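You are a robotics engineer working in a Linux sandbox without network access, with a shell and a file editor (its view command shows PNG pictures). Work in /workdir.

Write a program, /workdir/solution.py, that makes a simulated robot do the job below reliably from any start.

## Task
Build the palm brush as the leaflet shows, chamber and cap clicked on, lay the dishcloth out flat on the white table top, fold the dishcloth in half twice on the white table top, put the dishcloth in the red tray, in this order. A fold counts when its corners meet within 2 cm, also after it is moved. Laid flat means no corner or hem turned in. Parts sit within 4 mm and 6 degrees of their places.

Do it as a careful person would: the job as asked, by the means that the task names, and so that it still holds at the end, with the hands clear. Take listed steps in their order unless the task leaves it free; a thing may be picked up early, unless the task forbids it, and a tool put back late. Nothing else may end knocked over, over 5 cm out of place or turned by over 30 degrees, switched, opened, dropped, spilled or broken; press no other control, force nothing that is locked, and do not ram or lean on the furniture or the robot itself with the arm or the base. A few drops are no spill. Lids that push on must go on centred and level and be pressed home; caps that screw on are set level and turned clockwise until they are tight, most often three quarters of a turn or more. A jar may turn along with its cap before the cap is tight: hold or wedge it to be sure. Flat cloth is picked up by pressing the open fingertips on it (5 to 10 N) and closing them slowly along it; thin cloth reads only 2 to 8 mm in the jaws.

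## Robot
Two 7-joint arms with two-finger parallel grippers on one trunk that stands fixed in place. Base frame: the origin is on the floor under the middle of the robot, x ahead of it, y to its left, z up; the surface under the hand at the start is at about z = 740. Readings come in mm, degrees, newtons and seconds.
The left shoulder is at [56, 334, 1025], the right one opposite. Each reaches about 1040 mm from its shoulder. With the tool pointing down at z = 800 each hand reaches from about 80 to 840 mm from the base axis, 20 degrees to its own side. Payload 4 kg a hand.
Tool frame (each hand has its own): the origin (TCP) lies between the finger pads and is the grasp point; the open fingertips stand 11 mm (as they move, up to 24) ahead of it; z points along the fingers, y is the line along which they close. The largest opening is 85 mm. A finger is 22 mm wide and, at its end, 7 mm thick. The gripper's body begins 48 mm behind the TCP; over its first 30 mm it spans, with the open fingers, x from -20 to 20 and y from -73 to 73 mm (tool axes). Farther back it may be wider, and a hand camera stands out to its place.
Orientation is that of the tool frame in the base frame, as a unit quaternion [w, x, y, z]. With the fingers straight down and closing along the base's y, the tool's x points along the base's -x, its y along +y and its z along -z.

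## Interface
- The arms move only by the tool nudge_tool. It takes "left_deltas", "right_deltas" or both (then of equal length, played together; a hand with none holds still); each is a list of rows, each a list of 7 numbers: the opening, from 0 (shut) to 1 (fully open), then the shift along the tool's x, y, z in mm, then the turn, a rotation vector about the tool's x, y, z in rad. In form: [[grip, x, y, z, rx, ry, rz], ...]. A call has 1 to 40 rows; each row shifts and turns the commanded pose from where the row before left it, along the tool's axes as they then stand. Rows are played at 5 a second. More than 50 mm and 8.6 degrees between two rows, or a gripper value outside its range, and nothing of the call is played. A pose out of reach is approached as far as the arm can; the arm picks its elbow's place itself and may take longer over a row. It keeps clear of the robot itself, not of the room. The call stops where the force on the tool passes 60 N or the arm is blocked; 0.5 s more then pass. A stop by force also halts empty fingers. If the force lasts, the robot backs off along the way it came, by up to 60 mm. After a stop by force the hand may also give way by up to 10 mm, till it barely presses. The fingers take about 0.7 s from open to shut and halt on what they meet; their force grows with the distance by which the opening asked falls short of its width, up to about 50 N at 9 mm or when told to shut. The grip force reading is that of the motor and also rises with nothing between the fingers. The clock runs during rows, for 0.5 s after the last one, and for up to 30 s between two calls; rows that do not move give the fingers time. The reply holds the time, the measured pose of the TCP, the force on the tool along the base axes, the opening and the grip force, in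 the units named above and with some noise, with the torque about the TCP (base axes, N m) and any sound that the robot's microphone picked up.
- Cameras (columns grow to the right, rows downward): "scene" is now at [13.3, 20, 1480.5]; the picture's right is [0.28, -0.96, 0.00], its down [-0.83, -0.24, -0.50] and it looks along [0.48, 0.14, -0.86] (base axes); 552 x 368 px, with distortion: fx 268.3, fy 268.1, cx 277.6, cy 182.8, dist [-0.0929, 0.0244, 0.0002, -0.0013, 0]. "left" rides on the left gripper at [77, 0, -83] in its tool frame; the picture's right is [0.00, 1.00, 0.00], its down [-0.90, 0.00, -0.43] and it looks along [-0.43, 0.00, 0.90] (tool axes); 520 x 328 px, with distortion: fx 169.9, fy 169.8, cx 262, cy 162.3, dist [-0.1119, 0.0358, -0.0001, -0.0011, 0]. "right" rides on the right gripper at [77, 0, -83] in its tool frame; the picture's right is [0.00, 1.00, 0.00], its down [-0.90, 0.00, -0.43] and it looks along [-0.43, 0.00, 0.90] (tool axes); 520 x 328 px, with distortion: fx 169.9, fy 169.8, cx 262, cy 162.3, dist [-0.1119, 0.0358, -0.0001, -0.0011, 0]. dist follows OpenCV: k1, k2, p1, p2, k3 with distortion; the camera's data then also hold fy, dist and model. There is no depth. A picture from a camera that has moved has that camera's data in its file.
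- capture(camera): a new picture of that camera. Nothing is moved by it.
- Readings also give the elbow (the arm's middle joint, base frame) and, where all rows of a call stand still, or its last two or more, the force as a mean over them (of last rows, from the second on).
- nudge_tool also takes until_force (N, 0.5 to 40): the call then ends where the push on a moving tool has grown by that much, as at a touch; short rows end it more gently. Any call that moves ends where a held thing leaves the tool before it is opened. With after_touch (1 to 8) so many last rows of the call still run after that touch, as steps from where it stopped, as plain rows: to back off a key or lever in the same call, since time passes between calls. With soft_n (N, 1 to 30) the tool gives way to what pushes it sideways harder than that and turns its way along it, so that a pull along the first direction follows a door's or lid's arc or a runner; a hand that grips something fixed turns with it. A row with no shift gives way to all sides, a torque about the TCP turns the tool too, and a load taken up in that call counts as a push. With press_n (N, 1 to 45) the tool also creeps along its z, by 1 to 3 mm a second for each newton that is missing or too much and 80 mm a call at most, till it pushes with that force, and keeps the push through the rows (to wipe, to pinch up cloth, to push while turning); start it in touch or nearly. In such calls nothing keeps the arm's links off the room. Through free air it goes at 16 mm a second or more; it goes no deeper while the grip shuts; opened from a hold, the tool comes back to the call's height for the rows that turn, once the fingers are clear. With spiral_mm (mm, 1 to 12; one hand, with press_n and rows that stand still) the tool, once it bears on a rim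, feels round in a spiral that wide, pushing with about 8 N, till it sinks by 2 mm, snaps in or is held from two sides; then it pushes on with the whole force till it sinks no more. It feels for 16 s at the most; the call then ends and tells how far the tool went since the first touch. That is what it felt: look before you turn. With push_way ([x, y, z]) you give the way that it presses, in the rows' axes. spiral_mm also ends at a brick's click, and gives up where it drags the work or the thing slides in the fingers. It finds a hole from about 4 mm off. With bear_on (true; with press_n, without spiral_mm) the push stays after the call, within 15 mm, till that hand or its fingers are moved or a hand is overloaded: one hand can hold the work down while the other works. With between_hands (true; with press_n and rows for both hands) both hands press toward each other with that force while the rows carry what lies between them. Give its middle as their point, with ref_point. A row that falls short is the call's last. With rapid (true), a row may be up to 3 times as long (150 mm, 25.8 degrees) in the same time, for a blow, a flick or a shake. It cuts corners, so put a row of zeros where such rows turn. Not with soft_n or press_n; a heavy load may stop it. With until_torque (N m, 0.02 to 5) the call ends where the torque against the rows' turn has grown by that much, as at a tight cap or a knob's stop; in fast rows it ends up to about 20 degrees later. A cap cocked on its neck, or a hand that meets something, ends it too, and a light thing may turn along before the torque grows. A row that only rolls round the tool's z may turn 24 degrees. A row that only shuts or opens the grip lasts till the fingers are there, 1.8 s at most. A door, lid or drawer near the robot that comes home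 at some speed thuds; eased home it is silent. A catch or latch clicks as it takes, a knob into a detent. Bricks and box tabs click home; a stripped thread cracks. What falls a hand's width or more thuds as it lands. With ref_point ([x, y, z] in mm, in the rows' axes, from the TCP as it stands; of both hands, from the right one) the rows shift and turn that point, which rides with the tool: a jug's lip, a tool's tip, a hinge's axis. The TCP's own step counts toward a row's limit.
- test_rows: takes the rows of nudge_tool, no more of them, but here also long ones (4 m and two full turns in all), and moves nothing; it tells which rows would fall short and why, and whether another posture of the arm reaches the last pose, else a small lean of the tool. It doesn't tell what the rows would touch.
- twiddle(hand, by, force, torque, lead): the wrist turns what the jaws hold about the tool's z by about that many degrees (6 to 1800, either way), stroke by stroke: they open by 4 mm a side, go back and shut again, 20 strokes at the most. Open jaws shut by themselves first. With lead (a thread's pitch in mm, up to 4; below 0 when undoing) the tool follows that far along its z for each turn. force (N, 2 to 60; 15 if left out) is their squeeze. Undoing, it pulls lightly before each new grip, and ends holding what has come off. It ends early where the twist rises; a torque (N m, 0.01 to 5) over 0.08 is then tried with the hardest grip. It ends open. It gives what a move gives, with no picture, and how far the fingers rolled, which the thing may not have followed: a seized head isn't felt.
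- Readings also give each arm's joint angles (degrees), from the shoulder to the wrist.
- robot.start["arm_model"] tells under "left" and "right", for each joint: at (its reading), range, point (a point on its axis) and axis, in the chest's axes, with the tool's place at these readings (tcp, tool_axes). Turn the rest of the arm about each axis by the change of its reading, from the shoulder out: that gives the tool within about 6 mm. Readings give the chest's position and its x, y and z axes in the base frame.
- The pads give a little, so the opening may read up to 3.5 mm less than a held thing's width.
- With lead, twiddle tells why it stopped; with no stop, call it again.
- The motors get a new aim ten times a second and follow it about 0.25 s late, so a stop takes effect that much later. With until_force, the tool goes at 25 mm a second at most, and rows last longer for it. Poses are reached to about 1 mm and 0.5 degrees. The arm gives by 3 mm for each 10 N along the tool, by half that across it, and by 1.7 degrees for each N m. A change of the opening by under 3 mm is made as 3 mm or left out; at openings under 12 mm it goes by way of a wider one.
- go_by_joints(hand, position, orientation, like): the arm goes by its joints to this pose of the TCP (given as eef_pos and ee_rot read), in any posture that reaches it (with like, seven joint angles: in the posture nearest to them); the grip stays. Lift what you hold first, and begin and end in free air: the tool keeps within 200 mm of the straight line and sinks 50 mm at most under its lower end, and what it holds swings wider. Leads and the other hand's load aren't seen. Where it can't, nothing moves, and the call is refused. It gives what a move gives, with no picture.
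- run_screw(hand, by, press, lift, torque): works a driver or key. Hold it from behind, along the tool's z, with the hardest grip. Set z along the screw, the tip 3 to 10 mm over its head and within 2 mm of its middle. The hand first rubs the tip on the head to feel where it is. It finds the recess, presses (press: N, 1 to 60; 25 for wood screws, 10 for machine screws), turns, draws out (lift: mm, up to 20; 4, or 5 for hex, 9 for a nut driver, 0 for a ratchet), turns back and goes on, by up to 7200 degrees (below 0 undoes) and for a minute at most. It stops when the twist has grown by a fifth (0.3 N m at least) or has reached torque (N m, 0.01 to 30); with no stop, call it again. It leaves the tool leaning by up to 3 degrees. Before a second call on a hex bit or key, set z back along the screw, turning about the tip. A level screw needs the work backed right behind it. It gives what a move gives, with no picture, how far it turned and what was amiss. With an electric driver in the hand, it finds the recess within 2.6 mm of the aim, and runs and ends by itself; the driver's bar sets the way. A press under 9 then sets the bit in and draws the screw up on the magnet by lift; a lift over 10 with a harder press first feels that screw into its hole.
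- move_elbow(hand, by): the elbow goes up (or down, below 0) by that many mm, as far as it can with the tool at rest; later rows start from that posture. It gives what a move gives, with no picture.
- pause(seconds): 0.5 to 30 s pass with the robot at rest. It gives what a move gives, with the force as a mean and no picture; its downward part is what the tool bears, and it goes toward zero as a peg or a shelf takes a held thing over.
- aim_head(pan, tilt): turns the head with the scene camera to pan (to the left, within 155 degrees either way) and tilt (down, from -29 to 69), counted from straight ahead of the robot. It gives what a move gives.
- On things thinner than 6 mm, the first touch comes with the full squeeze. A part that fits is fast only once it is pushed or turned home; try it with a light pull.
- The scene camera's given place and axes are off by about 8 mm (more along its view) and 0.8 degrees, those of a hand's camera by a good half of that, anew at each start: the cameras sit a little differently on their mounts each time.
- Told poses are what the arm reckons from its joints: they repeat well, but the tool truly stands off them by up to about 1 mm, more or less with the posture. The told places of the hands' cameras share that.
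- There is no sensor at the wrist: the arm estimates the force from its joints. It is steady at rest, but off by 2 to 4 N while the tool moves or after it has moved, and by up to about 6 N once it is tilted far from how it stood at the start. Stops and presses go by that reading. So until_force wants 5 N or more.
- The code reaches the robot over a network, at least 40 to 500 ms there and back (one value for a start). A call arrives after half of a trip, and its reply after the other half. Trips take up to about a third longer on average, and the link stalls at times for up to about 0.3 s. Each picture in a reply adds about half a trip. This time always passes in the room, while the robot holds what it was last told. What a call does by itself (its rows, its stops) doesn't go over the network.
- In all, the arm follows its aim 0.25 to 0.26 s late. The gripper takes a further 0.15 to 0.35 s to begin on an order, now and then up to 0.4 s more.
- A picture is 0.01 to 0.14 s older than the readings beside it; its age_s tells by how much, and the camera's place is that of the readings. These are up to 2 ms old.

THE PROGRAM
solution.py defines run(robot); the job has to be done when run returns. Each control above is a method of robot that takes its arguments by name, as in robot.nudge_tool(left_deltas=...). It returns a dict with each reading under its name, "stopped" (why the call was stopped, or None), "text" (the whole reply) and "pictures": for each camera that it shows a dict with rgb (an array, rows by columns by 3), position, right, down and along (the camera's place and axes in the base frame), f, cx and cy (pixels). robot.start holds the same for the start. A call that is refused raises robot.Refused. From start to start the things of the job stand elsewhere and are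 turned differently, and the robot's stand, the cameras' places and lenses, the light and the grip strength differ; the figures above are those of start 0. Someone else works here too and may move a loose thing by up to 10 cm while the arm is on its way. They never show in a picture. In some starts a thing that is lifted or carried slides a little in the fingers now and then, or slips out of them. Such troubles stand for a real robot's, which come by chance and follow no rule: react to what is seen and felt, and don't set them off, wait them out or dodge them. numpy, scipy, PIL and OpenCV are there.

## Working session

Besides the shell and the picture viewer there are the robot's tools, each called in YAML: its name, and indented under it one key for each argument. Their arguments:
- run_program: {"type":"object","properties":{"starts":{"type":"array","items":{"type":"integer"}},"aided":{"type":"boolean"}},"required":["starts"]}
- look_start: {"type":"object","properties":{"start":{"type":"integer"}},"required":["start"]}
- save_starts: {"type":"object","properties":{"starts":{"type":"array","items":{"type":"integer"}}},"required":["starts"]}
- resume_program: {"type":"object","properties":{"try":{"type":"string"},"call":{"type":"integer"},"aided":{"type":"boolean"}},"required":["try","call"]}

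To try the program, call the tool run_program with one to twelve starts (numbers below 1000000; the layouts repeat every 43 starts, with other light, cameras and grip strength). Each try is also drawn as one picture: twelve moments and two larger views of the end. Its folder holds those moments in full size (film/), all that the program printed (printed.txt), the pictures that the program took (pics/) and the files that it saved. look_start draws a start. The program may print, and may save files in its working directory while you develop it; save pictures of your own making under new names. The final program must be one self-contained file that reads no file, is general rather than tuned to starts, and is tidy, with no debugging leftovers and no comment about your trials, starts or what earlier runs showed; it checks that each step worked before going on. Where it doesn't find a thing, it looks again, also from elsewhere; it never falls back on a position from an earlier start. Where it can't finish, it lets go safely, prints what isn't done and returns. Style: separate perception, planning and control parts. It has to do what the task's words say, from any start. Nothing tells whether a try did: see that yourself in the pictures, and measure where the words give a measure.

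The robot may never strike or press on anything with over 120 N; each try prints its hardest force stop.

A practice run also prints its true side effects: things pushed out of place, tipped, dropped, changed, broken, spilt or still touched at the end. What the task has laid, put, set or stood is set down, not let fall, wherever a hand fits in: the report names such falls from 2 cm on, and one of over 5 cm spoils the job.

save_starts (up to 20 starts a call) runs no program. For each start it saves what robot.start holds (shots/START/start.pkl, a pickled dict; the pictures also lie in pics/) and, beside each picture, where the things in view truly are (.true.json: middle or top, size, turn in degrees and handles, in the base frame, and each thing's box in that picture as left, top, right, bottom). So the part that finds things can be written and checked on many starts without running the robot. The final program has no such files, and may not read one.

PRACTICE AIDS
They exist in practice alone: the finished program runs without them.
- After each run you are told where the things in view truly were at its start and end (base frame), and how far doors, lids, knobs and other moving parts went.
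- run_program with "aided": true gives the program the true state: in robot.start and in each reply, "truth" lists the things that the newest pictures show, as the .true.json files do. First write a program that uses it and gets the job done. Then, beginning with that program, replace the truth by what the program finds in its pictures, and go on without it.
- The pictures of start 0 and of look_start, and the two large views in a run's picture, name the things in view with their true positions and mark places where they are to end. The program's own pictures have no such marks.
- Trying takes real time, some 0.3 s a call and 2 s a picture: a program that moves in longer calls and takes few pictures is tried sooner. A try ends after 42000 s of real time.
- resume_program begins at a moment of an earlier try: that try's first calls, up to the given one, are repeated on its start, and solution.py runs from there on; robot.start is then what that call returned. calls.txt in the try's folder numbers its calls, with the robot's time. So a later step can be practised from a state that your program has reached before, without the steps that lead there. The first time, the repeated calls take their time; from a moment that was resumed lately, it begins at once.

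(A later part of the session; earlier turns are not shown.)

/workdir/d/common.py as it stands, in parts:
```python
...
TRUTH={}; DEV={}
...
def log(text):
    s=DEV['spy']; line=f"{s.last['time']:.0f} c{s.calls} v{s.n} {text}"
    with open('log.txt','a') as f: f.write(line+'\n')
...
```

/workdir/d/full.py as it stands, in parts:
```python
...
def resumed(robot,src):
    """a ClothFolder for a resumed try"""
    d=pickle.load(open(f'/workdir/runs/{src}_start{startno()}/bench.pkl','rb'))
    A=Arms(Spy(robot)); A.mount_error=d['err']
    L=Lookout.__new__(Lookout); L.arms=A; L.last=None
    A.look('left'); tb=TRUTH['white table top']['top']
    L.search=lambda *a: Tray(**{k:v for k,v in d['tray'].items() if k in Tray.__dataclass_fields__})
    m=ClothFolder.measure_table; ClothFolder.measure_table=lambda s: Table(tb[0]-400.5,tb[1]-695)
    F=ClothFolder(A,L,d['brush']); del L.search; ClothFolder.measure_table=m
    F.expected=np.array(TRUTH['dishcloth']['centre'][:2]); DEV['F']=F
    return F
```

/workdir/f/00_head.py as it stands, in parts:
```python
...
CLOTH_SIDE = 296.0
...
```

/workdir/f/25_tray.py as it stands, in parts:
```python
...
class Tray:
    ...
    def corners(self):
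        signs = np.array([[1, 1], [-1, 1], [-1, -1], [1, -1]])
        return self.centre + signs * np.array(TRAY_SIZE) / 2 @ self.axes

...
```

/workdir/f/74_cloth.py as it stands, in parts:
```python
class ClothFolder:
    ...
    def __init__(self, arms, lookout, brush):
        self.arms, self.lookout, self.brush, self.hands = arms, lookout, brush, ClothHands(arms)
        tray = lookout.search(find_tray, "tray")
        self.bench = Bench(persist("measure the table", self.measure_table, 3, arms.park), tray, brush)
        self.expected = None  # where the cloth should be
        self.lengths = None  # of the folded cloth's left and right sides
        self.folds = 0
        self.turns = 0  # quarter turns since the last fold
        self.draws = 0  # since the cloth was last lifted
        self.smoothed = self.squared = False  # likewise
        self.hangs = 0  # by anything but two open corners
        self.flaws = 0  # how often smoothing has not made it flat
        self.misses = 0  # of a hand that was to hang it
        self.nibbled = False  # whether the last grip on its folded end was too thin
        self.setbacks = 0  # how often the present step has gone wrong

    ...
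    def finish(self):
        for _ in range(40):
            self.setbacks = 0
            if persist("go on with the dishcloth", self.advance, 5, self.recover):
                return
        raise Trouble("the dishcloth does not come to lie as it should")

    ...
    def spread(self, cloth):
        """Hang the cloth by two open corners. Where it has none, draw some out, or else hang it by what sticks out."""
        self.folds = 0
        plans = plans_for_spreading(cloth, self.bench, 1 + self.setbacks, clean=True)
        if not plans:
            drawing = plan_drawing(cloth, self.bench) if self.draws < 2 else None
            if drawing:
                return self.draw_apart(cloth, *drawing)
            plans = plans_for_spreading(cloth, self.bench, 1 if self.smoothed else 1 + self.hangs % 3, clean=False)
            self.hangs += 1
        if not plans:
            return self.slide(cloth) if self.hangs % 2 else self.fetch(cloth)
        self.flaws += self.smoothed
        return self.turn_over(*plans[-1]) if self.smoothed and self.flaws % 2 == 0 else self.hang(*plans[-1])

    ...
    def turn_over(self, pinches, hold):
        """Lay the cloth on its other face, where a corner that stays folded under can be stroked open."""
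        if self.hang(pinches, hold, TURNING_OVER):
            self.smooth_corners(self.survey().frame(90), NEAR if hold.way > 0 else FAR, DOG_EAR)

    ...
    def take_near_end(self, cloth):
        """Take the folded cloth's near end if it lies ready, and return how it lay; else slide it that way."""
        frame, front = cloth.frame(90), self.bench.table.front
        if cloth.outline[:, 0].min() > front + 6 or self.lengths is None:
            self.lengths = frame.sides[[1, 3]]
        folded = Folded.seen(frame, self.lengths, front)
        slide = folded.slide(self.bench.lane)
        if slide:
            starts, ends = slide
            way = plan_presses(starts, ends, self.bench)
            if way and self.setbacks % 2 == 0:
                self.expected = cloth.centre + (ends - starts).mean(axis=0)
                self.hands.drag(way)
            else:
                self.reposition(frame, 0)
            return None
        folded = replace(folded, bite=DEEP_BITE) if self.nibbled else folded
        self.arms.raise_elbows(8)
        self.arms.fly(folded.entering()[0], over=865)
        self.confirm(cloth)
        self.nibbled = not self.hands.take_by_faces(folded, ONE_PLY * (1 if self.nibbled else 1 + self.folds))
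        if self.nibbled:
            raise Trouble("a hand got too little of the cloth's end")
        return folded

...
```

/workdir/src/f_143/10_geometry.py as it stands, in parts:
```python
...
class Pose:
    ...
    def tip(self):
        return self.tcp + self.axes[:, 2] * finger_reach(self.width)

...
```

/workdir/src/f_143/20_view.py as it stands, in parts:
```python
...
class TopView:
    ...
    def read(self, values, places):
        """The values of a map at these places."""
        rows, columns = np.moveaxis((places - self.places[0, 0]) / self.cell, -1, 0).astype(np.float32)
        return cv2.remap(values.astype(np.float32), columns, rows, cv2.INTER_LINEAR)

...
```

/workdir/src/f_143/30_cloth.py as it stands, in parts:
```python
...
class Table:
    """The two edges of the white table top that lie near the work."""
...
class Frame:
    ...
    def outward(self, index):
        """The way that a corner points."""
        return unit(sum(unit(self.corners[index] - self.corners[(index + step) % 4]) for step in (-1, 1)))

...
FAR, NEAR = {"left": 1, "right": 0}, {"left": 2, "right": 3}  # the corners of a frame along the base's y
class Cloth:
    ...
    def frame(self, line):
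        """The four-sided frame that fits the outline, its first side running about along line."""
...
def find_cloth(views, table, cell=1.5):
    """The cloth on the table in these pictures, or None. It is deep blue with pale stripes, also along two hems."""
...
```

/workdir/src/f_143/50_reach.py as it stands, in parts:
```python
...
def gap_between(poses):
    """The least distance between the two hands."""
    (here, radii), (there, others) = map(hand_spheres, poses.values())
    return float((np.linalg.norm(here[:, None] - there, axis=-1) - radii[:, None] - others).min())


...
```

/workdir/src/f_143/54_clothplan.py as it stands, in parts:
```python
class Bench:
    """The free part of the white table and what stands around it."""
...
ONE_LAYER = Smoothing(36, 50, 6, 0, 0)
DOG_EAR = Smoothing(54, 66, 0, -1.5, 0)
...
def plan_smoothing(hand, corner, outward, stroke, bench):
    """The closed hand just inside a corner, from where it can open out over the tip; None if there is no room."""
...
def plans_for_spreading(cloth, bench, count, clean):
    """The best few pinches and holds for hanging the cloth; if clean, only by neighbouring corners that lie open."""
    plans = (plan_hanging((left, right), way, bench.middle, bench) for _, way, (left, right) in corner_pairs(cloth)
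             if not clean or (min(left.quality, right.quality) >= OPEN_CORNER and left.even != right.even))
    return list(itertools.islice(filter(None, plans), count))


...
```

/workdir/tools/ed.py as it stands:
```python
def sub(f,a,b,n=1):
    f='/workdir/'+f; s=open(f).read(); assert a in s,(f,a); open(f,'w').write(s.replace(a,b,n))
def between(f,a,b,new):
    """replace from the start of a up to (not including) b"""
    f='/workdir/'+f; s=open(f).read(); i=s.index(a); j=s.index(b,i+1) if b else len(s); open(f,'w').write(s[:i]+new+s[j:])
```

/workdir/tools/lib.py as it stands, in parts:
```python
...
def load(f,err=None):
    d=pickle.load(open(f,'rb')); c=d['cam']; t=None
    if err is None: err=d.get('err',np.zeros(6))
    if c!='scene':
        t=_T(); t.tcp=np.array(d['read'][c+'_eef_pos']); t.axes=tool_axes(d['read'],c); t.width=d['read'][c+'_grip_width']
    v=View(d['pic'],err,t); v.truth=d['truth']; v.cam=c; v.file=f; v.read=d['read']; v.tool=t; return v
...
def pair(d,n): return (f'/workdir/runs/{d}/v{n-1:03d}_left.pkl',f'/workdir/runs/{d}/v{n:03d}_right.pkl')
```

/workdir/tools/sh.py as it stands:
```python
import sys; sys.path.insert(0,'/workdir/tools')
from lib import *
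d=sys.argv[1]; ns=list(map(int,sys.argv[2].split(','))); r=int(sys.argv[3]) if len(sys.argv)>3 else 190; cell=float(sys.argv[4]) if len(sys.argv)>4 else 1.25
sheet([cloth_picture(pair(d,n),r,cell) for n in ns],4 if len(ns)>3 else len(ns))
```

View /workdir/v/a.png

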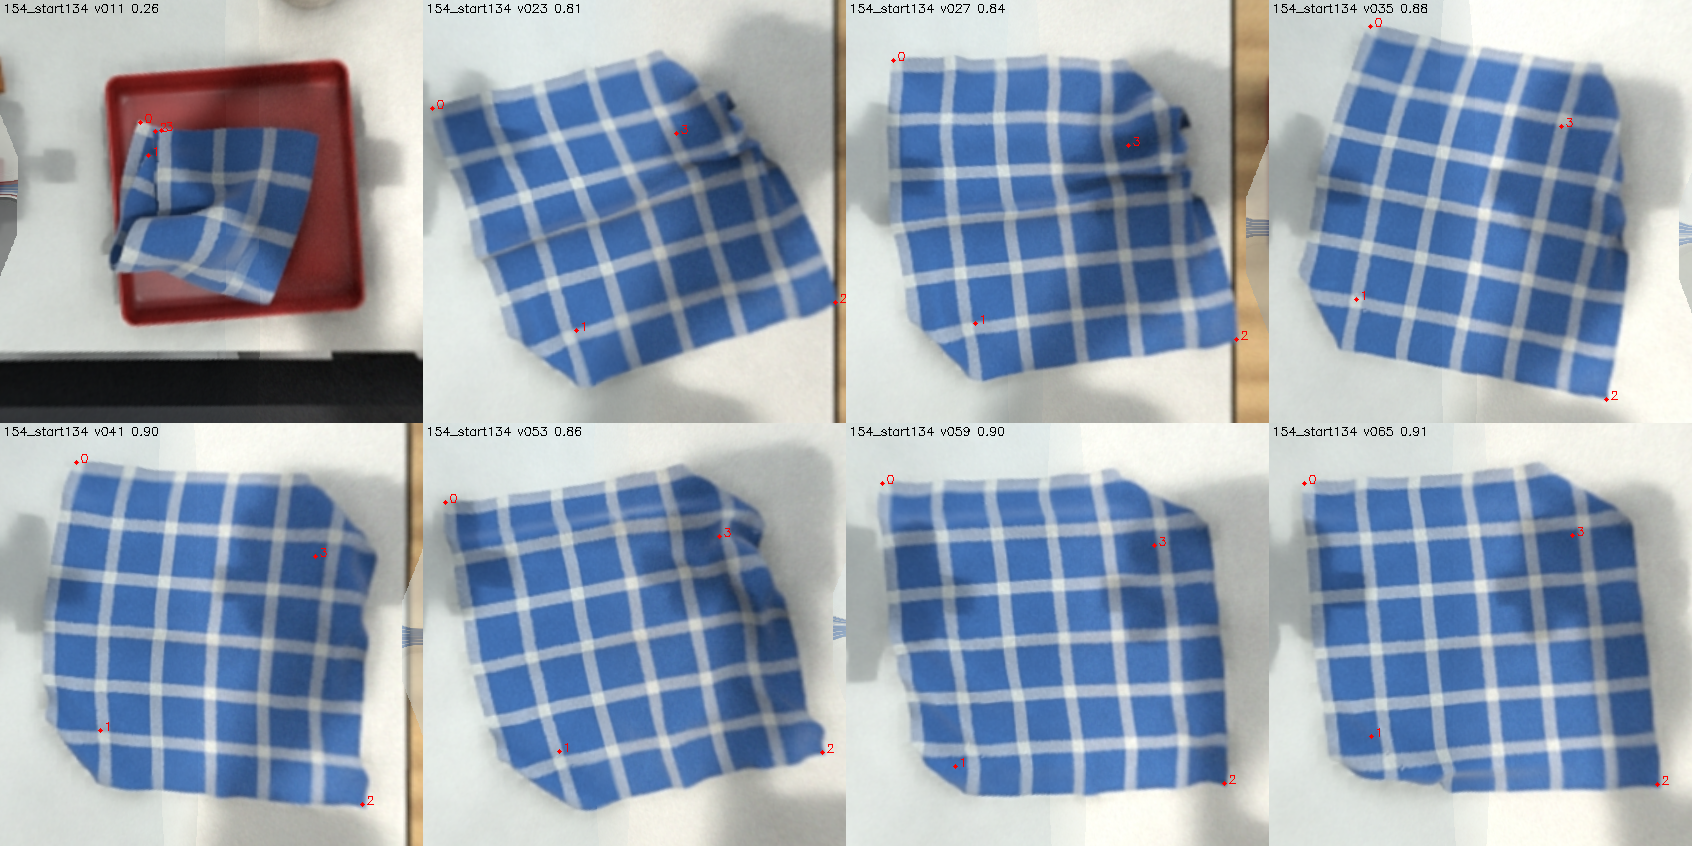

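```bash
cd /workdir && python - <<'E'
import sys; sys.path.insert(0,'tools')
from ed import *
sub('f/74_cloth.py','ONE_PLY * (1 if self.nibbled else 1 + self.folds)','ONE_PLY * (1 if self.nibbled else 2 ** self.folds)')
E
sed -n 29,348p f/54_clothplan.py
```

```text
    def room(self, points):
        """The least distance from any of these points to an edge of the free table."""
        x, y = points.T
        edges = np.minimum.reduce([x - self.table.front, y - self.table.right, LEAFLET_FOOT + 10 - x])
        return float(np.minimum(edges, self._nearest.query(points)[0]).min())

    def clearance(self, poses):
        """The least distance from the hands to their surroundings and to each other."""
        gaps = [Obstacles(self.columns, pose.tip[:2]).clearance(pose) for pose in poses.values()]
        return min(*gaps, gap_between(poses)) if len(poses) == 2 else gaps[0]


def pitched(hand, pose):
    """The pose, leant about its closing line as reach demands; the lowest ends of the fingertips stay put."""
    pitch = reaching(hand, pose, toward(pose.yaw)).lean - pose.lean
    return Pose.at_tip(pose.tip + tip_edge(pitch), pose.yaw, pose.lean + pitch, pose.width)


@dataclass(frozen=True)
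class Hold:
    """How the hands have the cloth between them; line is the heading from the right hand to the left."""

    turns: tuple  # each hand's yaw, less the line
    span: float
    middle: np.ndarray = None
    line: float = 90.0
    way: int = 1  # the cloth is laid down toward line + 90 * way
    aside: float = 0.0  # how far to the left of the hands' middle it hangs

    @property
    def forward(self):
        return toward(self.line + 90 * self.way)

    def _ideal(self, z, lean, width):
        for hand, turn in zip(HANDS, self.turns):
            tip = self.middle + toward(self.line) * SIDE[hand] * self.span / 2
            yield hand, Pose.at_tip(at_height(tip, z), self.line + turn, self.forward * lean, width)

    def poses(self, z, lean=0.0, width=0.0):
        """Both hands with their wrists leaning forward, more or less as reach demands."""
        along = self.forward if lean else None
        return {hand: reaching(hand, pose, along) for hand, pose in self._ideal(z, lean, width)}

    def pinches(self, z, lean, width):
        """Both hands about to take the cloth."""
        return {hand: pitched(hand, pose) for hand, pose in self._ideal(z, lean, width)}

    def between(self, left, right):
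        return replace(self, span=norm(left - right), middle=(left + right) / 2, line=heading(left - right))


OPEN_CORNER = 0.8  # the quality from which a corner counts as lying open
CORNER_FLAP, CORNER_BITE = 20.0, 48.0  # the cloth beyond the fingers and between them
WIDE_HOLD = Hold((0, -180), CLOTH_SIDE - 24)  # cameras toward each other


@dataclass(frozen=True)
class Smoothing:
    """A stroke of one opening finger out over a corner, while the other finger pins the cloth."""

    inset: float  # from the corner to where it starts
    length: float
    pull: float  # how far the pinning finger follows
    roll: float  # below 0, the stroking finger only skims the cloth
    height: float  # of the cloth above the table


ONE_LAYER = Smoothing(36, 50, 6, 0, 0)
DOG_EAR = Smoothing(54, 66, 0, -1.5, 0)
ALL_LAYERS = Smoothing(42, 40, 0, -2.5, 10)


@dataclass(frozen=True)
class Stroke:
    """The way of the fingertips as they lay the cloth down and leave it.

    Its stops are (mm ahead of where they let go, height, forward lean).
    """

    down: tuple
    opening: float
    away: tuple
    covers: tuple  # the laid cloth's extent: behind, ahead and across
    home: tuple = ()  # where its middle lies best for the next step
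    lines: tuple = ()


SPREADING = Stroke(((-305, 300, 0), (-290, 272, 0), (-225, 228, 0), (-25, 22, 0), (0, 7, 0)), 35,
                   ((0, 40, 0),), (262, 34, 296), (492, -220), (90,))
TURNING_OVER = Stroke(((212, 300, 0), (197, 272, 0), (132, 228, 0), (-46, 44, 0), (0, 7, 0)), 35,
                      ((0, 40, 0),), (50, 160, 296), (492, -220), (90,))
FIRST_FOLD = Stroke(((-270, 160, 0), (-155, 122, 5), (-25, 32, 18), (0, 9, 25)), 26,
                    ((20, 22, 25), (20, 70, 10)), (128, 20, 296), (430, -220), (5,))


@dataclass(frozen=True)
class Lay:
    """A stroke placed on the table; the hold is that at which the hands let go."""

    hold: Hold
    stroke: Stroke

    @staticmethod
    def around(centre, line, hold, stroke):
        """The lay that leaves the cloth's middle at centre."""
        hold = replace(hold, line=line)
        return Lay(replace(hold, middle=2 * centre - Lay(replace(hold, middle=centre), stroke).centre), stroke)

    @property
    def centre(self):
        hold, (behind, ahead, _) = self.hold, self.stroke.covers
        return hold.middle + hold.forward * (ahead - behind) / 2 + toward(hold.line) * hold.aside

    def _hold_at(self, ahead):
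        return replace(self.hold, middle=self.hold.middle + self.hold.forward * ahead)

    def stops(self, stops, width=0.0):
        return [self._hold_at(ahead).poses(TABLE_Z + height, lean, width) for ahead, height, lean in stops]

    def way_from(self, hold):
        """The stops that lead from above where the cloth was taken to the start of the stroke."""
        ahead, height, lean = self.stroke.down[0]
        start = self._hold_at(ahead)
        return [replace(start, middle=hold.middle + (start.middle - hold.middle) * share,
                        line=hold.line + (start.line - hold.line) * share).poses(TABLE_Z + height, lean * share)
                for share in (0, 0.25, 0.5, 0.75, 1)]

    def footprint(self):
        behind, ahead, across = self.stroke.covers
        shares = grid_of((-0.5, -0.5), (0.51, 0.51), 0.1).reshape(-1, 2)
        return self.centre + shares * [behind + ahead, across] @ [self.hold.forward, toward(self.hold.line)]

    def ease(self, bench):
        """The hands' least clearance on the way, less a charge for leaning otherwise than planned."""
        stroke = self.stroke
        try:
            stops = self.stops([stroke.down[0]]) + self.stops([stroke.down[-1], stroke.away[0]], stroke.opening)
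        except Trouble:
            return -100.0
        strain = max(abs(norm(pose.lean) - stroke.down[-1][2]) for pose in stops[1].values())
        return min(12.0, *(bench.clearance(stop) for stop in stops)) - 0.3 * strain * (stroke is FIRST_FOLD)


def plan_lay(hold, stroke, bench):
    """The best place on the table for a stroke."""
    lays = [Lay.around(np.array(stroke.home) + shift, line, hold, stroke) for line in stroke.lines
            for shift in grid_of((-45, -210), (76, 1), 15.0).reshape(-1, 2)]
    ranked = sorted(((1.5 * min(bench.room(lay.footprint()), 32) - 0.08 * norm(lay.centre - stroke.home)
                      - 0.3 * abs(lay.centre[0] - stroke.home[0]) * (stroke is not FIRST_FOLD)
                      - 0.1 * abs(lay.hold.line - stroke.lines[0]), lay) for lay in lays), key=lambda pair: -pair[0])
    best = -math.inf, None
    for merit, lay in ranked:
        if merit + 2 * 12 > best[0]:
            best = max(best, (merit + 2 * lay.ease(bench), lay), key=lambda pair: pair[0])
    return best[1]


def hold_across(frame):
    """The hold just inside the middles of the flat cloth's left and right hems."""
    left, right = frame.middles[[1, 3]]
    inset = unit(left - right) * 12
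    return WIDE_HOLD.between(left - inset, right + inset)


def closing_along(hand, place, way, width, roll=0.0):
    """The poses that the hand can take on the table at a place, closing along this way."""
    poses = []
    for yaw in (heading(way) + 90, heading(way) - 90):
        pose = Pose.at_tip(at_height(place, TABLE_Z + 8), unwound(hand, place, yaw), way * roll, width)
        if 8 < wrist_turn(hand, place, pose.yaw) < 335:
            with suppress(Trouble):
                poses.append(pitched(hand, pose))
    return poses


def corner_pinches(hand, corner):
    """The poses that close along a corner's diagonal.

    The cloth creases readily across the corners where a pale hem meets a blue one, so both fingers
    go on it there and leave the tip free. At the stiffer corners the outer finger stays on the table.
    """
    flap, roll = (-12.0, 2.2) if corner.even else (CORNER_FLAP, 0.0)
    place = corner.place - corner.outward * (flap + CORNER_BITE / 2)
    return closing_along(hand, place, corner.outward, CORNER_BITE, roll)


def plan_smoothing(hand, corner, outward, stroke, bench):
    """The closed hand just inside a corner, from where it can open out over the tip; None if there is no room."""
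    def merit(pose):
        opening = [pose.shifted(at_height(outward * (width / 2 + stroke.pull), -8)).spread(width)
                   for width in np.linspace(0, stroke.length, 6)]
        gap = min(12.0, *(bench.clearance({hand: stop}) for stop in opening))
        return gap - 0.01 * abs(wrist_turn(hand, pose.tcp, pose.yaw) - 170)
    poses = closing_along(hand, corner - outward * stroke.inset, outward, 0.0, stroke.roll)
    best = max((pose.raised(stroke.height) for pose in poses), key=merit, default=None)
    return best if best and merit(best) > 2 else None


def plan_squaring(frame, bench):
    """The stops that stretch the flat cloth's shorter diagonal; None if it lies square enough.

    The halves of a cloth that lies askew would be shifted along each other when it is folded.
    """
    excess = norm(frame.corners[0] - frame.corners[2]) - norm(frame.corners[1] - frame.corners[3]) + 4
    ends = frame.corners[[1, 3] if excess > 0 else [2, 0]]
    outward = np.outer([1, -1], unit(ends[0] - ends[1]))
    starts, stretch = ends - outward * 50, min(9 + 0.7 * abs(excess), 24)
    return plan_presses(starts, starts + outward * stretch / 2, bench) if abs(excess) > 4 else None


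def corner_pairs(cloth):
    """Pairs of corners (left, right) to hang the cloth from, best first, each with its merit and way to lay."""
    pairs = []
    for left, right in itertools.permutations(cloth.extremes(), 2):
        across = left.place - right.place
        skew, span = abs(wrap(heading(across) - 90)), norm(across)
        if skew < 65 and 120 < span < CLOTH_SIDE + 25:
            way = -1 if left_of(across) @ (cloth.centre - right.place) > 0 else 1
            beyond = ((cloth.outline - right.place) @ left_of(unit(across)) * way).max()
            merit = left.quality + right.quality + span / 400 - beyond / 150 - skew / 200 - 0.1 * way
            pairs.append((merit, way, (left, right)))
    return sorted(pairs, key=lambda pair: -pair[0])


def plan_hanging(corners, way, centre, bench):
    """The pinches at two corners and the hold that hangs the cloth from them; None if there is no room."""
    plans = []
    for pair in itertools.product(*map(corner_pinches, HANDS, corners)):
        yaws = [pose.yaw + wrap(SIDE[hand] * (90 + 45 * way) - heading(corner.outward))
                for hand, pose, corner in zip(HANDS, pair, corners)]
        left, right = (pose.tip[:2] for pose in pair)
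        hold = Hold(tuple(yaw - 90 for yaw in yaws), min(norm(left - right), 230), (left + right) / 2,
                    way=way, aside=24.0 * (corners[1].even - corners[0].even))
        pinches = dict(zip(HANDS, pair))
        turns = [wrist_turn(hand, [x, centre[1] + SIDE[hand] * 120], yaw)
                 for x in (335, 650) for hand, yaw in zip(HANDS, yaws)]
        gap = min(bench.clearance(pinches), bench.clearance(replace(hold, middle=centre).poses(1000)))
        if gap > 6 and all(5 < turn < 338 for turn in turns) and max(norm(pose.lean) for pose in pair) < 32:
            winding = sum(abs(abs(yaw) - 90) for yaw in yaws)
            plans.append((min(gap, 20) - 0.02 * winding, pinches, hold))
    return max(plans, key=lambda plan: plan[0])[1:] if plans else None


def plans_for_spreading(cloth, bench, count, clean):
    """The best few pinches and holds for hanging the cloth; if clean, only by neighbouring corners that lie open."""
    plans = (plan_hanging((left, right), way, bench.middle, bench) for _, way, (left, right) in corner_pairs(cloth)
             if not clean or (min(left.quality, right.quality) >= OPEN_CORNER and left.even != right.even))
    return list(itertools.islice(filter(None, plans), count))


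def plan_trail(hand, bench):
    """The poses that hang the cloth from one hand and draw it out on the table."""
    direction = -50
    yaw = unwound(hand, bench.middle, direction + SIDE[hand] * 90)
    tips = [at_height(bench.middle + toward(direction) * ahead, TABLE_Z + height)
            for ahead, height in ((-150, 430), (-160, 385), (-115, 300), (90, 22), (110, 7))]
    return [reaching(hand, Pose.at_tip(tip, yaw)) for tip in tips]


def sliding(poses, shifts):
    """The stops of a straight slide."""
    count = math.ceil(max(map(norm, shifts)) / 12)
    return [{hand: pose.shifted(at_height(shift * share, 0.0)) for (hand, pose), shift in zip(poses.items(), shifts)}
            for share in np.linspace(0, 1, count + 1)]


def plan_presses(starts, ends, bench):
    """The stops by which the closed hands can slide between these places, clear of all else; or None."""
    if any(left[1] < right[1] - 50 for left, right in (starts, ends)):
        return None  # the arms would cross
    options, apart = [], min(norm(left - right) for left, right in (starts, ends))
    for hand, start, end in zip(HANDS, starts, ends):
        away = unit(unit(start - starts.mean(axis=0)) + [0, SIDE[hand]]) * 15 * ramp(apart, 240, 140)
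        poses = []
        for yaw in usable_yaws(hand, start, 45)[1:]:
            leans = [reaching(hand, Pose.at_tip(at_height(place, TABLE_Z), yaw, away)).lean for place in (start, end)]
            lean = max(leans, key=lambda lean: norm(lean - away))
            poses.append([Pose.at_tip(at_height(place, TABLE_Z + 10), yaw, lean) for place in (start, end)])
        options.append(poses)

    def gap(pair):
        return min(bench.clearance(dict(zip(HANDS, stop))) for stop in zip(*pair))
    best = max(itertools.product(*options), key=lambda pair: min(gap(pair), 15)
               - 0.02 * sum(abs(way[0].yaw - SIDE[hand] * 120) for hand, way in zip(HANDS, pair)))
    return sliding({hand: way[0] for hand, way in zip(HANDS, best)}, ends - starts) if gap(best) > 6 else None


def plan_drawing(cloth, bench):
    """The stops that draw two tips of the cloth apart and away from the rest of it, and their mean shift; or None."""
    for _, way, corners in corner_pairs(cloth)[:6]:
        starts = np.array([corner.place - corner.outward * 12 for corner in corners])
        x = np.clip(-way * ((-way * starts[:, 0]).max() + 25), bench.table.front + 60, 640)
        ends = np.array([[x, bench.middle[1] + SIDE[hand] * 135] for hand in HANDS])
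        stops = plan_presses(starts, ends, bench)
        if stops and np.linalg.norm(ends - starts, axis=1).max() > 20:
            return stops, (ends - starts).mean(axis=0)
    return None


def plan_slide(cloth, bench):
    """Where to slide a heap: toward the robot, so that its far corners trail out of it."""
    x = np.clip(cloth.centre[0] - 140, max(bench.table.front + 110, 400), 470)
    return np.array([x, min(max(cloth.centre[1], bench.table.right + 190), bench.middle[1])])


def plan_fetch(cloth, bench):
    """The right hand's pinch on the cloth that keeps farthest from the tray's rim and closes along it."""
    tray, places = bench.tray, cloth.centre + (cloth.outline - cloth.centre) * 0.7
    place = places[np.abs(tray.depths(places)).argmax()]
    along = tray.axes[np.abs(tray.axes @ (place - tray.centre)).argmin()]
    poses = [pose.raised(14) for pose in closing_along("right", place, along, 36.0)]
    poses = [pose for pose in poses if bench.clearance({"right": pose}) > 3]
    if not poses:
        raise Trouble("there is no room to take the cloth off the tray")
    return poses[0]


def survey_poses(centre, z):
    """Both hands above the cloth, each camera taking in one half of it."""
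    return {hand: camera_above(hand, centre + [0, SIDE[hand] * 68], z, SIDE[hand] * 90, 0.0) for hand in HANDS}
```

```bash
cd /workdir && cat > /tmp/h.py <<'E'
import glob,re
for f in sorted(glob.glob('runs/1[3-5]?_start*/log.txt')):
    L=open(f).read().split('\n'); s=''
    if not any('BRUSH' in l for l in L): continue
    for l in L:
        if 'SEEN' in l:
            st=l.split()[-1]
            if st=='fold_once': s+=' F'; break
            s+=' '+l.split('SEEN ')[1].split()[0][1:]+('S' if st=='smooth' else '')
        elif 'held w' in l: s+='H'
    if s.count('H')>=3: print(f.split('/')[1],s)
    else: print(s.count('H'),end=' ')
E
python /tmp/h.py; wc -l runs/154_start134/calls.txt; grep -n " 102[5-8]\.\| 110[7-9]\." runs/154_start134/calls.txt
```

```text
1 1 2 1 133_start94  .27 .51 .62H .78H .97S .99 .99 .0H .98S .98 .98H .96S .99H .98S .97 .97 .98H .96S .99 .99 .98H .92 .95 .94H .96S .99 .98
1 1 1 1 1 1 1 1 1 1 1 1 1 1 1 1 1 1 0 0 0 1 1 1 1 1 150_start134  .26 .47 .5H .73 .88 .91H .93H .97S .99 F
1 1 1 1 1 1 1 1 635 runs/154_start134/calls.txt
451:451 1026.9 s nudge_tool
452:452 1027.2 s capture
453:453 1027.8 s capture
485:485 1107.0 s nudge_tool
486:486 1109.3 s nudge_tool
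487:487 1109.6 s capture
```

```bash
cd /workdir && python - <<'E'
import sys; sys.path.insert(0,'tools')
from ed import *
p='f/74_cloth.py'
sub(p,'''        self.folds = 0
        plans = plans_for_spreading(cloth, self.bench, 1 + self.setbacks, clean=True)
''','''        self.folds, flawed = 0, self.smoothed
        plans = plans_for_spreading(cloth, self.bench, 1 + self.setbacks, clean=True)
''')
sub(p,'''            self.hangs += 1
''','''            self.hangs += 1
            flawed = flawed or cloth.area > 0.8 * CLOTH_SIDE ** 2
''')
sub(p,'''        self.flaws += self.smoothed
        return self.turn_over(*plans[-1]) if self.smoothed and''','''        self.flaws += flawed
        return self.turn_over(*plans[-1]) if flawed and''')
sub(p,'how often smoothing has not made it flat','how often it has lain open but for a corner or two')
E
cp runs/150_start134/bench.pkl runs/154_start134/ ; cat > d/v.py <<'E'
SRC='150'
FOLDS=0
DEV['max']=16
def experiment(F): F.flaws=1; F.draws=2; F.hangs=2; F.finish()
E
./mk cloth full stat v tl t4
```

```text
(no output)
```

resume_program:
  try: "154_start134"
  call: 486
  aided: true

```text
start 134: the program crashed; ended at 1110 s after 1 calls; force stops 0; side effects: none; picture: runs/155_start134/film.png
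truly, at the start (base frame, mm): drip dish middle [553.0, 116.0, 756.0], turned -100.0 degrees; drain grid middle [591.0, 211.0, 748.0], turned -179.0 degrees; bristle head middle [672.0, 175.0, 758.0], turned -65.0 degrees; soap chamber middle [582.0, 7.0, 759.0], turned 68.0 degrees; push cap middle [537.0, 334.0, 750.0], turned -26.0 degrees; dishcloth middle [536.0, -181.0, 761.0], its own corners [[492.0, -155.0, 741.0], [514.0, -250.0, 744.0], [612.0, -215.0, 741.0], [598.0, -60.0, 754.0]], 26% lying open; white table top top [610.0, 250.0, 740.0], turned 90.0 degrees; set tray top [354.0, 182.0, 744.0], turned -86.0 degrees; sandal soap middle [455.0, 415.0, 749.0], turned -81.0 degrees; red tray middle [354.0, 182.0, 754.0], turned -86.0 degrees; rose soap middle [370.0, 415.0, 749.0], turned -95.0 degrees; sampler box right side middle [422.0, 514.0, 741.0], turned to -0.0 degrees (shut 90.0, open 0.0); sampler box right back ear middle [511.0, 514.0, 741.0], turned to 0.0 degrees (shut 90.0, open 0.0); sampler box right front ear middle [332.0, 514.0, 741.0], turned to -0.0 degrees (shut 90.0, open 0.0); sampler box right lid wing middle [598.0, 525.0, 741.0], turned to 0.0 degrees (shut 90.0, open 0.0); brush leaflet middle [827.0, 183.0, 873.0], turned -91.0 degrees
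truly, at the end (base frame, mm): drip dish middle [553.0, 116.0, 756.0], turned -100.0 degrees; bristle head middle [553.0, 116.0, 782.0], turned 31.0 degrees; soap chamber middle [553.0, 116.0, 812.0], turned 77.0 degrees; push cap middle [553.0, 116.0, 835.0], turned -49.0 degrees; dishcloth middle [506.0, -274.0, 742.0], its own corners [[660.0, -153.0, 741.0], [419.0, -175.0, 741.0], [352.0, -411.0, 746.0], [575.0, -368.0, 745.0]], 90% lying open; white table top top [610.0, 250.0, 740.0], turned 90.0 degrees; set tray top [354.0, 182.0, 744.0], turned -86.0 degrees; sweeper cover middle [580.0, -580.0, 757.0], turned -90.0 degrees; dust pan middle [705.0, -580.0, 756.0], turned -90.0 degrees; red tray middle [354.0, 182.0, 754.0], turned -86.0 degrees; dust pan middle [775.0, -580.0, 756.0], turned -90.0 degrees; brush leaflet middle [827.0, 183.0, 873.0], turned -91.0 degrees; corner bumper middle [740.0, -736.0, 755.0], turned -90.0 degrees
truly, parts that move: sampler box right side turns from 90 (shut) to 0 (open) degrees: -0 at the start, -0 to -0 on the way, -0 at the end; sampler box right back ear turns from 90 (shut) to 0 (open) degrees: 0 at the start, 0 to 0 on the way, 0 at the end; sampler box right front ear turns from 90 (shut) to 0 (open) degrees: -0 at the start, -0 to -0 on the way, -0 at the end; sampler box right lid wing turns from 90 (shut) to 0 (open) degrees: 0 at the start, 0 to 0 on the way, 0 at the end; sampler box inner wall turns from 90 (shut) to 0 (open) degrees: -0 at the start, -0 to -0 on the way, -0 at the end; sampler box left side turns from 90 (shut) to 0 (open) degrees: -0 at the start, -0 to -0 on the way, -0 at the end; sampler box left front ear turns from 90 (shut) to 0 (open) degrees: -0 at the start, -0 to -0 on the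 way, -0 at the end; sampler box left back ear turns from 90 (shut) to 0 (open) degrees: 0 at the start, 0 to 0 on the way, 0 at the end
Traceback (most recent call last):
  File "solution.py", line 2628, in run
    F=resumed(robot,SRC); F.folds=FOLDS; F.turns=globals().get('TURNS',0)
  File "solution.py", line 2546, in resumed
    A.look('left'); tb=TRUTH['white table top']['top']
                       ~~~~~^^^^^^^^^^^^^^^^^^^
KeyError: 'white table top'
```

```bash
cd /workdir && grep -v "by joints" runs/155_start134/log.txt | cut -c1-170
```

```text
grep: runs/155_start134/log.txt: No such file or directory
```

```bash
cd /workdir && python - <<'E'
import sys; sys.path.insert(0,'tools')
from ed import *
sub('d/full.py',"; tb=TRUTH['white table top']['top']","")
sub('d/full.py',"Table(tb[0]-400.5,tb[1]-695)","Table(**d['table'])")
E
./mk cloth full stat v tl t4
```

```text
(no output)
```

resume_program:
  try: "154_start134"
  call: 486
  aided: true

```text
start 134: the program ran to its end; ended at 1564 s after 195 calls; force stops 0; side effects: none; picture: runs/156_start134/film.png
truly, at the start (base frame, mm): drip dish middle [553.0, 116.0, 756.0], turned -100.0 degrees; drain grid middle [591.0, 211.0, 748.0], turned -179.0 degrees; bristle head middle [672.0, 175.0, 758.0], turned -65.0 degrees; soap chamber middle [582.0, 7.0, 759.0], turned 68.0 degrees; push cap middle [537.0, 334.0, 750.0], turned -26.0 degrees; dishcloth middle [536.0, -181.0, 761.0], its own corners [[492.0, -155.0, 741.0], [514.0, -250.0, 744.0], [612.0, -215.0, 741.0], [598.0, -60.0, 754.0]], 26% lying open; white table top top [610.0, 250.0, 740.0], turned 90.0 degrees; set tray top [354.0, 182.0, 744.0], turned -86.0 degrees; sandal soap middle [455.0, 415.0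, 749.0], turned -81.0 degrees; red tray middle [354.0, 182.0, 754.0], turned -86.0 degrees; rose soap middle [370.0, 415.0, 749.0], turned -95.0 degrees; sampler box right side middle [422.0, 514.0, 741.0], turned to -0.0 degrees (shut 90.0, open 0.0); sampler box right back ear middle [511.0, 514.0, 741.0], turned to 0.0 degrees (shut 90.0, open 0.0); sampler box right front ear middle [332.0, 514.0, 741.0], turned to -0.0 degrees (shut 90.0, open 0.0); sampler box right lid wing middle [598.0, 525.0, 741.0], turned to 0.0 degrees (shut 90.0, open 0.0); brush leaflet middle [827.0, 183.0, 873.0], turned -91.0 degrees
truly, at the end (base frame, mm): drip dish middle [553.0, 116.0, 756.0], turned -100.0 degrees; drain grid middle [553.0, 116.0, 756.0], turned 179.0 degrees; bristle head middle [553.0, 116.0, 782.0], turned 31.0 degrees; soap chamber middle [553.0, 116.0, 812.0], turned 77.0 degrees; push cap middle [553.0, 116.0, 835.0], turned -49.0 degrees; dishcloth middle [357.0, 185.0, 748.0], its own corners [[419.0, 258.0, 758.0], [419.0, 261.0, 757.0], [422.0, 264.0, 747.0], [415.0, 263.0, 745.0]], 26% lying open; white table top top [610.0, 250.0, 740.0], turned 90.0 degrees; set tray top [354.0, 182.0, 744.0], turned -86.0 degrees; rose soap middle [370.0, 415.0, 749.0], turned -95.0 degrees; sandal soap middle [455.0, 415.0, 749.0], turned -81.0 degrees; red tray middle [354.0, 182.0, 754.0], turned -86.0 degrees; sampler box right front ear middle [332.0, 514.0, 741.0], turned to -0.0 degrees (shut 90.0, open 0.0); sampler box right side middle [422.0, 514.0, 741.0], turned to -0.0 degrees (shut 90.0, open 0.0); sampler box right back ear middle [511.0, 514.0, 741.0], turned to 0.0 degrees (shut 90.0, open 0.0); sampler box front wall middle [333.0, 620.0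, 741.0], turned to -0.0 degrees (shut 90.0, open 0.0); sampler box wall top middle [305.0, 620.0, 741.0], turned to -0.0 degrees (shut 90.0, open 0.0)
truly, parts that move: sampler box right side turns from 90 (shut) to 0 (open) degrees: -0 at the start, -0 to -0 on the way, -0 at the end; sampler box right back ear turns from 90 (shut) to 0 (open) degrees: 0 at the start, 0 to 0 on the way, 0 at the end; sampler box right front ear turns from 90 (shut) to 0 (open) degrees: -0 at the start, -0 to -0 on the way, -0 at the end; sampler box right lid wing turns from 90 (shut) to 0 (open) degrees: 0 at the start, 0 to 0 on the way, 0 at the end; sampler box front wall turns from 90 (shut) to 0 (open) degrees: -0 at the start, -0 to -0 on the way, -0 at the end; sampler box wall top turns from 90 (shut) to 0 (open) degrees: -0 at the start, -0 to -0 on the way, -0 at the end; sampler box inner wall turns from 90 (shut) to 0 (open) degrees: -0 at the start, -0 to -0 on the way, -0 at the end; sampler box back wall turns from 90 (shut) to 0 (open) degrees: -0 at the start, -0 to -0 on the way, -0 at the end
```

```bash
cd /workdir && grep -v "by joints" runs/156_start134/log.txt | cut -c1-170
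```

```text
1111 c4 v3 SEEN 0.9 top 13 sides [231,242,245,227] z [1,1,6,5] | a0.90 [264,274,269,276] [17,10,16,1] spread
1111 c4 v3    take c0 d10 shal c3 d75 deep way -1
1111 c4 v3    take c1 d48 deep c2 d4 shal way 1
1111 c4 v3    take c0 d10 shal c3 d58 deep way -1
1139 c11 v3   held w1.9 f39 w2.3 f32 like 0.00
1172 c27 v7   ! ['stopped in row 4 (left hand): the arm was blocked (hand on the other arm); the commanded pose is now the measured one']
1181 c33 v9 SEEN 0.55 top 31 sides [246,167,268,140] z [1,31,1,4] | a0.54 [199,194,364,134] [1,0,41,5] spread
1181 c33 v9    draw c1 d7 [ 25 100] c2 d8 [90 88] True
1196 c40 v11 SEEN 0.55 top 24 sides [246,168,267,139] z [1,16,1,4] | a0.54 [202,189,361,135] [0,1,40,6] spread
1196 c40 v11    draw c1 d9 [38 10] c2 d9 [25  0] True
1208 c47 v13 SEEN 0.56 top 24 sides [246,167,264,142] z [1,18,1,4] | a0.54 [207,187,362,133] [1,3,38,6] spread
1208 c47 v13    take c1 d26 deep c2 d2 shal way -1
1232 c54 v13   held w1.9 f38 w1.5 f39 like 0.00
1255 c64 v15 SEEN 0.93 top 18 sides [287,270,270,281] z [11,16,1,6] | a0.94 [282,279,290,294] [2,4,9,10] smooth
1284 c77 v17 SEEN 0.96 top 15 sides [293,293,286,285] z [5,8,1,5] | a0.96 [294,291,291,286] [3,0,7,2] square
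1284 c77 v17   diag seen 6 true 11
1284 c77 v17    draw c1 d46 [5 5] c3 d51 [-5 -5] True
1297 c84 v19 SEEN 0.98 top 15 sides [293,294,290,290] z [6,9,1,5] | a0.98 [299,293,292,292] [3,2,6,4] fold_once
1310 c91 v21   held w2.3 f39 w1.9 f39 like 0.97
1332 c99 v23 SEEN 0.5 top 19 gaps [-8,-7,10] [3,14,-7] | a0.49 [144,305,145,312] [6,6,16,5] fold_again
1332 c99 v23   slide [[1, -74], [0, -50]] over [-55. -66.]
1348 c106 v25 SEEN 0.5 top 18 gaps [-10,-5,10] [2,9,-8] | a0.49 [145,308,146,304] [5,6,17,2] fold_again
1348 c106 v25   slide [[-89, 0], [-91, 0]] over [-69. -71.]
1364 c113 v27 SEEN 0.51 top 17 gaps [-9,-5,10] [4,9,-7] | a0.46 [145,286,146,282] [5,6,1,1] fold_again
1386 c125 v30   faces w2.3 f33 w2.3 f39 like 0.88 over [20. 20.] pulled [-1. -1.]
1390 c127 v31   shift seen [2 4] true [0. 0.]
1424 c140 v33 SEEN 0.26 top 20 SPREAD 22 c0(0,0,z1) c1(-6,-5,z4) c2(-2,-3,z11) c3(-10,5,z20) | a0.24 [145,143,149,147] [1,1,4,4] turn
1445 c147 v35 SEEN 0.27 top 19 SPREAD 20 c0(0,0,z1) c1(-5,4,z2) c2(-2,1,z8) c3(3,11,z17) | a0.25 [149,152,143,151] [3,6,4,4] turn
1466 c154 v37 SEEN 0.26 top 18 SPREAD 21 c0(0,0,z1) c1(5,5,z2) c2(2,3,z9) c3(12,-2,z18) | a0.25 [148,150,147,145] [3,3,4,1] put_in_tray
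1466 c154 v37   slide [[-108, 0], [-105, 0]] over [-88. -85.]
1483 c161 v39 SEEN 0.25 top 13 SPREAD 23 c0(0,0,z-10) c1(2,5,z-7) c2(-3,4,z0) c3(6,0,z12) | a0.21 [150,128,145,128] [9,4,1,0] put_in_tray
1498 c170 v42   faces w8.4 f37 w4.2 f39 like 0.84 over [20. 16.] pulled [7. 4.]
1509 c174 v44   tray n2 err [3. 3.] 0
1519 c177 v46   landed S30 0(58,43,37) 3(39,64,28) 2(41,61,46) 1(43,49,36) w3.4 4.2
1541 c186 v48 SEEN 0.27 top 24 SPREAD 17 c3(0,0,z5) c2(7,1,z8) c0(2,-11,z18) c1(-2,-8,z19) | a0.25 [142,158,147,150] [3,2,6,1] neaten
1563 c195 v50 SEEN 0.26 top 20 SPREAD 14 c3(0,0,z5) c2(7,1,z7) c1(4,-2,z17) c0(4,-5,z18) | a0.25 [143,155,146,149] [3,7,9,1] None
```

```bash
cd /workdir && ls runs/156_start134/*.pkl | head -16 | xargs -n1 basename | tr '\n' ' '; python tools/sh.py 156_start134 3,5,7,9,13,15,17,19 190 0.9; grep -n -A16 "def gap_between" f/50_reach.py
```

```text
v001_left.pkl v002_left.pkl v003_right.pkl v004_left.pkl v005_right.pkl v006_left.pkl v007_right.pkl v008_left.pkl v009_right.pkl v010_left.pkl v011_right.pkl v012_left.pkl v013_right.pkl v014_left.pkl v015_right.pkl v016_left.pkl 65:def gap_between(poses):
66-    """The least distance between the two hands."""
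67-    (here, radii), (there, others) = map(hand_spheres, poses.values())
68-    return float((np.linalg.norm(here[:, None] - there, axis=-1) - radii[:, None] - others).min())
69-
70-
71-class Obstacles:
72-    """Upright columns (x, y, top), and the leaflets, which lean back behind whatever is farthest."""
73-
74-    def __init__(self, columns, target):
75-        columns = np.asarray(columns, float).reshape(-1, 3)
76-        self.columns = columns[np.linalg.norm(columns[:, :2] - target, axis=1) < 330]
77-        self.leaflet_foot = max(LEAFLET_FOOT, target[0] + 45)
78-
79-    def clearance(self, pose):
80-        """The least distance from the hand to an obstacle, 40 mm at most."""
81-        centres, radii = hand_spheres(pose)
```

View /workdir/v/a.png

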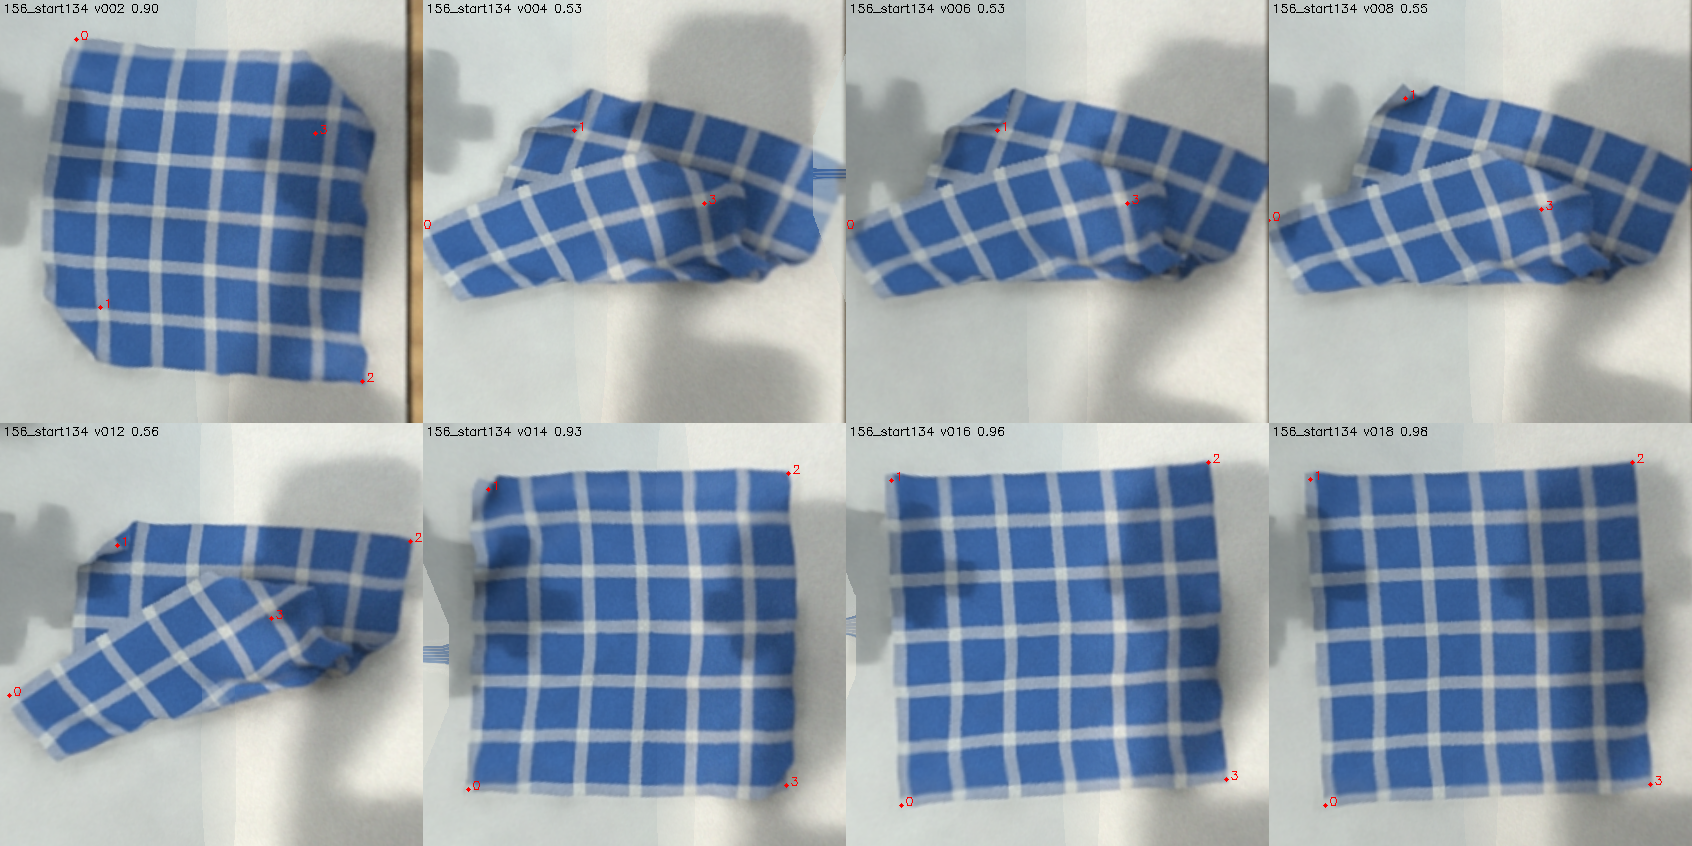

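```bash
cd /workdir && cat > /tmp/g.py <<'E'
import sys; sys.path.insert(0,'/workdir/tools')
from lib import *
d=pickle.load(open('runs/150_start134/bench.pkl','rb')); B=Bench(Table(**d['table']),Tray(**d['tray']),d['brush'])
for n,st in ((5,DOG_EAR),(7,DOG_EAR),(15,ONE_LAYER),(15,DOG_EAR),(17,ONE_LAYER)):
    c=find_cloth([load(f) for f in pair('156_start134',n)],B.table); f=c.frame(90)
    for cs in (FAR,NEAR):
        P={h:plan_smoothing(h,f.corners[i],f.outward(i),st,B) for h,i in cs.items()}
        print(n,[p and (p.tip.round(),round(p.yaw)) for p in P.values()], all(P.values()) and gap_between(P))
E
python /tmp/g.py; sed -n 40,64p f/50_reach.py
```

```text
5 [(array([ 480., -193.,  748.]), 118), (array([ 489., -323.,  748.]), -119)] -50.21577796571049
5 [(array([ 404., -101.,  748.]), 208), (array([ 429., -377.,  748.]), -208)] 157.61479538280628
7 [(array([ 482., -191.,  748.]), 117), (array([ 487., -331.,  748.]), -124)] -49.9073305337094
7 [(array([ 407., -102.,  748.]), 209), (array([ 436., -366.,  748.]), -212)] 148.43430796915231
15 [(array([629., -65., 748.]), 136), (array([ 637., -297.,  748.]), -134)] 57.99932526027851
15 [(array([401., -63., 748.]), 44), (array([ 394., -302.,  748.]), -225)] 117.26485740322349
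15 [(array([617., -78., 748.]), 136), (array([ 624., -285.,  748.]), -134)] 28.35957895264511
15 [(array([413., -76., 748.]), 44), (array([ 407., -289.,  748.]), -225)] 88.43206007186586
17 [(array([629., -38., 748.]), 137), (array([ 639., -280.,  748.]), -133)] 70.1402709966548
17 [(array([389., -48., 748.]), 48), (array([ 404., -288.,  748.]), -222)] 120.35337239305628
    """Out to the side, where the hand hides nothing from the head's camera."""
    return Pose.at_tip([390, SIDE[hand] * 600, 1030], SIDE[hand] * 150, width=FULL_OPEN)


def camera_above(hand, place, tip_z, yaw, width):
    """The pose that holds the hand's camera straight above a place."""
    pose = Pose.at_tip(at_height(place + toward(yaw) * CAMERA_ON_TOOL[0], tip_z), yaw, width=width)
    for _ in range(3):
        pose = reaching(hand, Pose.at_tip(pose.tip, yaw, width=width))
        pose = pose.shifted(at_height(place - (pose.tcp + pose.axes @ CAMERA_ON_TOOL)[:2], 0.0))
    return reaching(hand, pose)


def hand_spheres(pose):
    """Spheres that cover the hand: their centres and radii."""
    half, tip = pose.width / 2, finger_reach(pose.width)
    spheres = [[*CAMERA_ON_TOOL + [0, 0, -12], 32], [0, 0, -100, 42], [0, 0, -160, 46], [0, 0, -60, 24]]
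    for side in (-1, 1):
        spheres += [[x, side * (half + 4), tip - 5, 5] for x in (-6, 6)]
        spheres += [[0, side * (half + 5), tip - 22, 11], [0, side * (half + 15), tip - 45, 14],
                    [0, side * (48 + 0.26 * half), -52, 16]]
    spheres = np.array(spheres, float)
    return pose.tcp + spheres[:, :3] @ pose.axes.T, spheres[:, 3]
```

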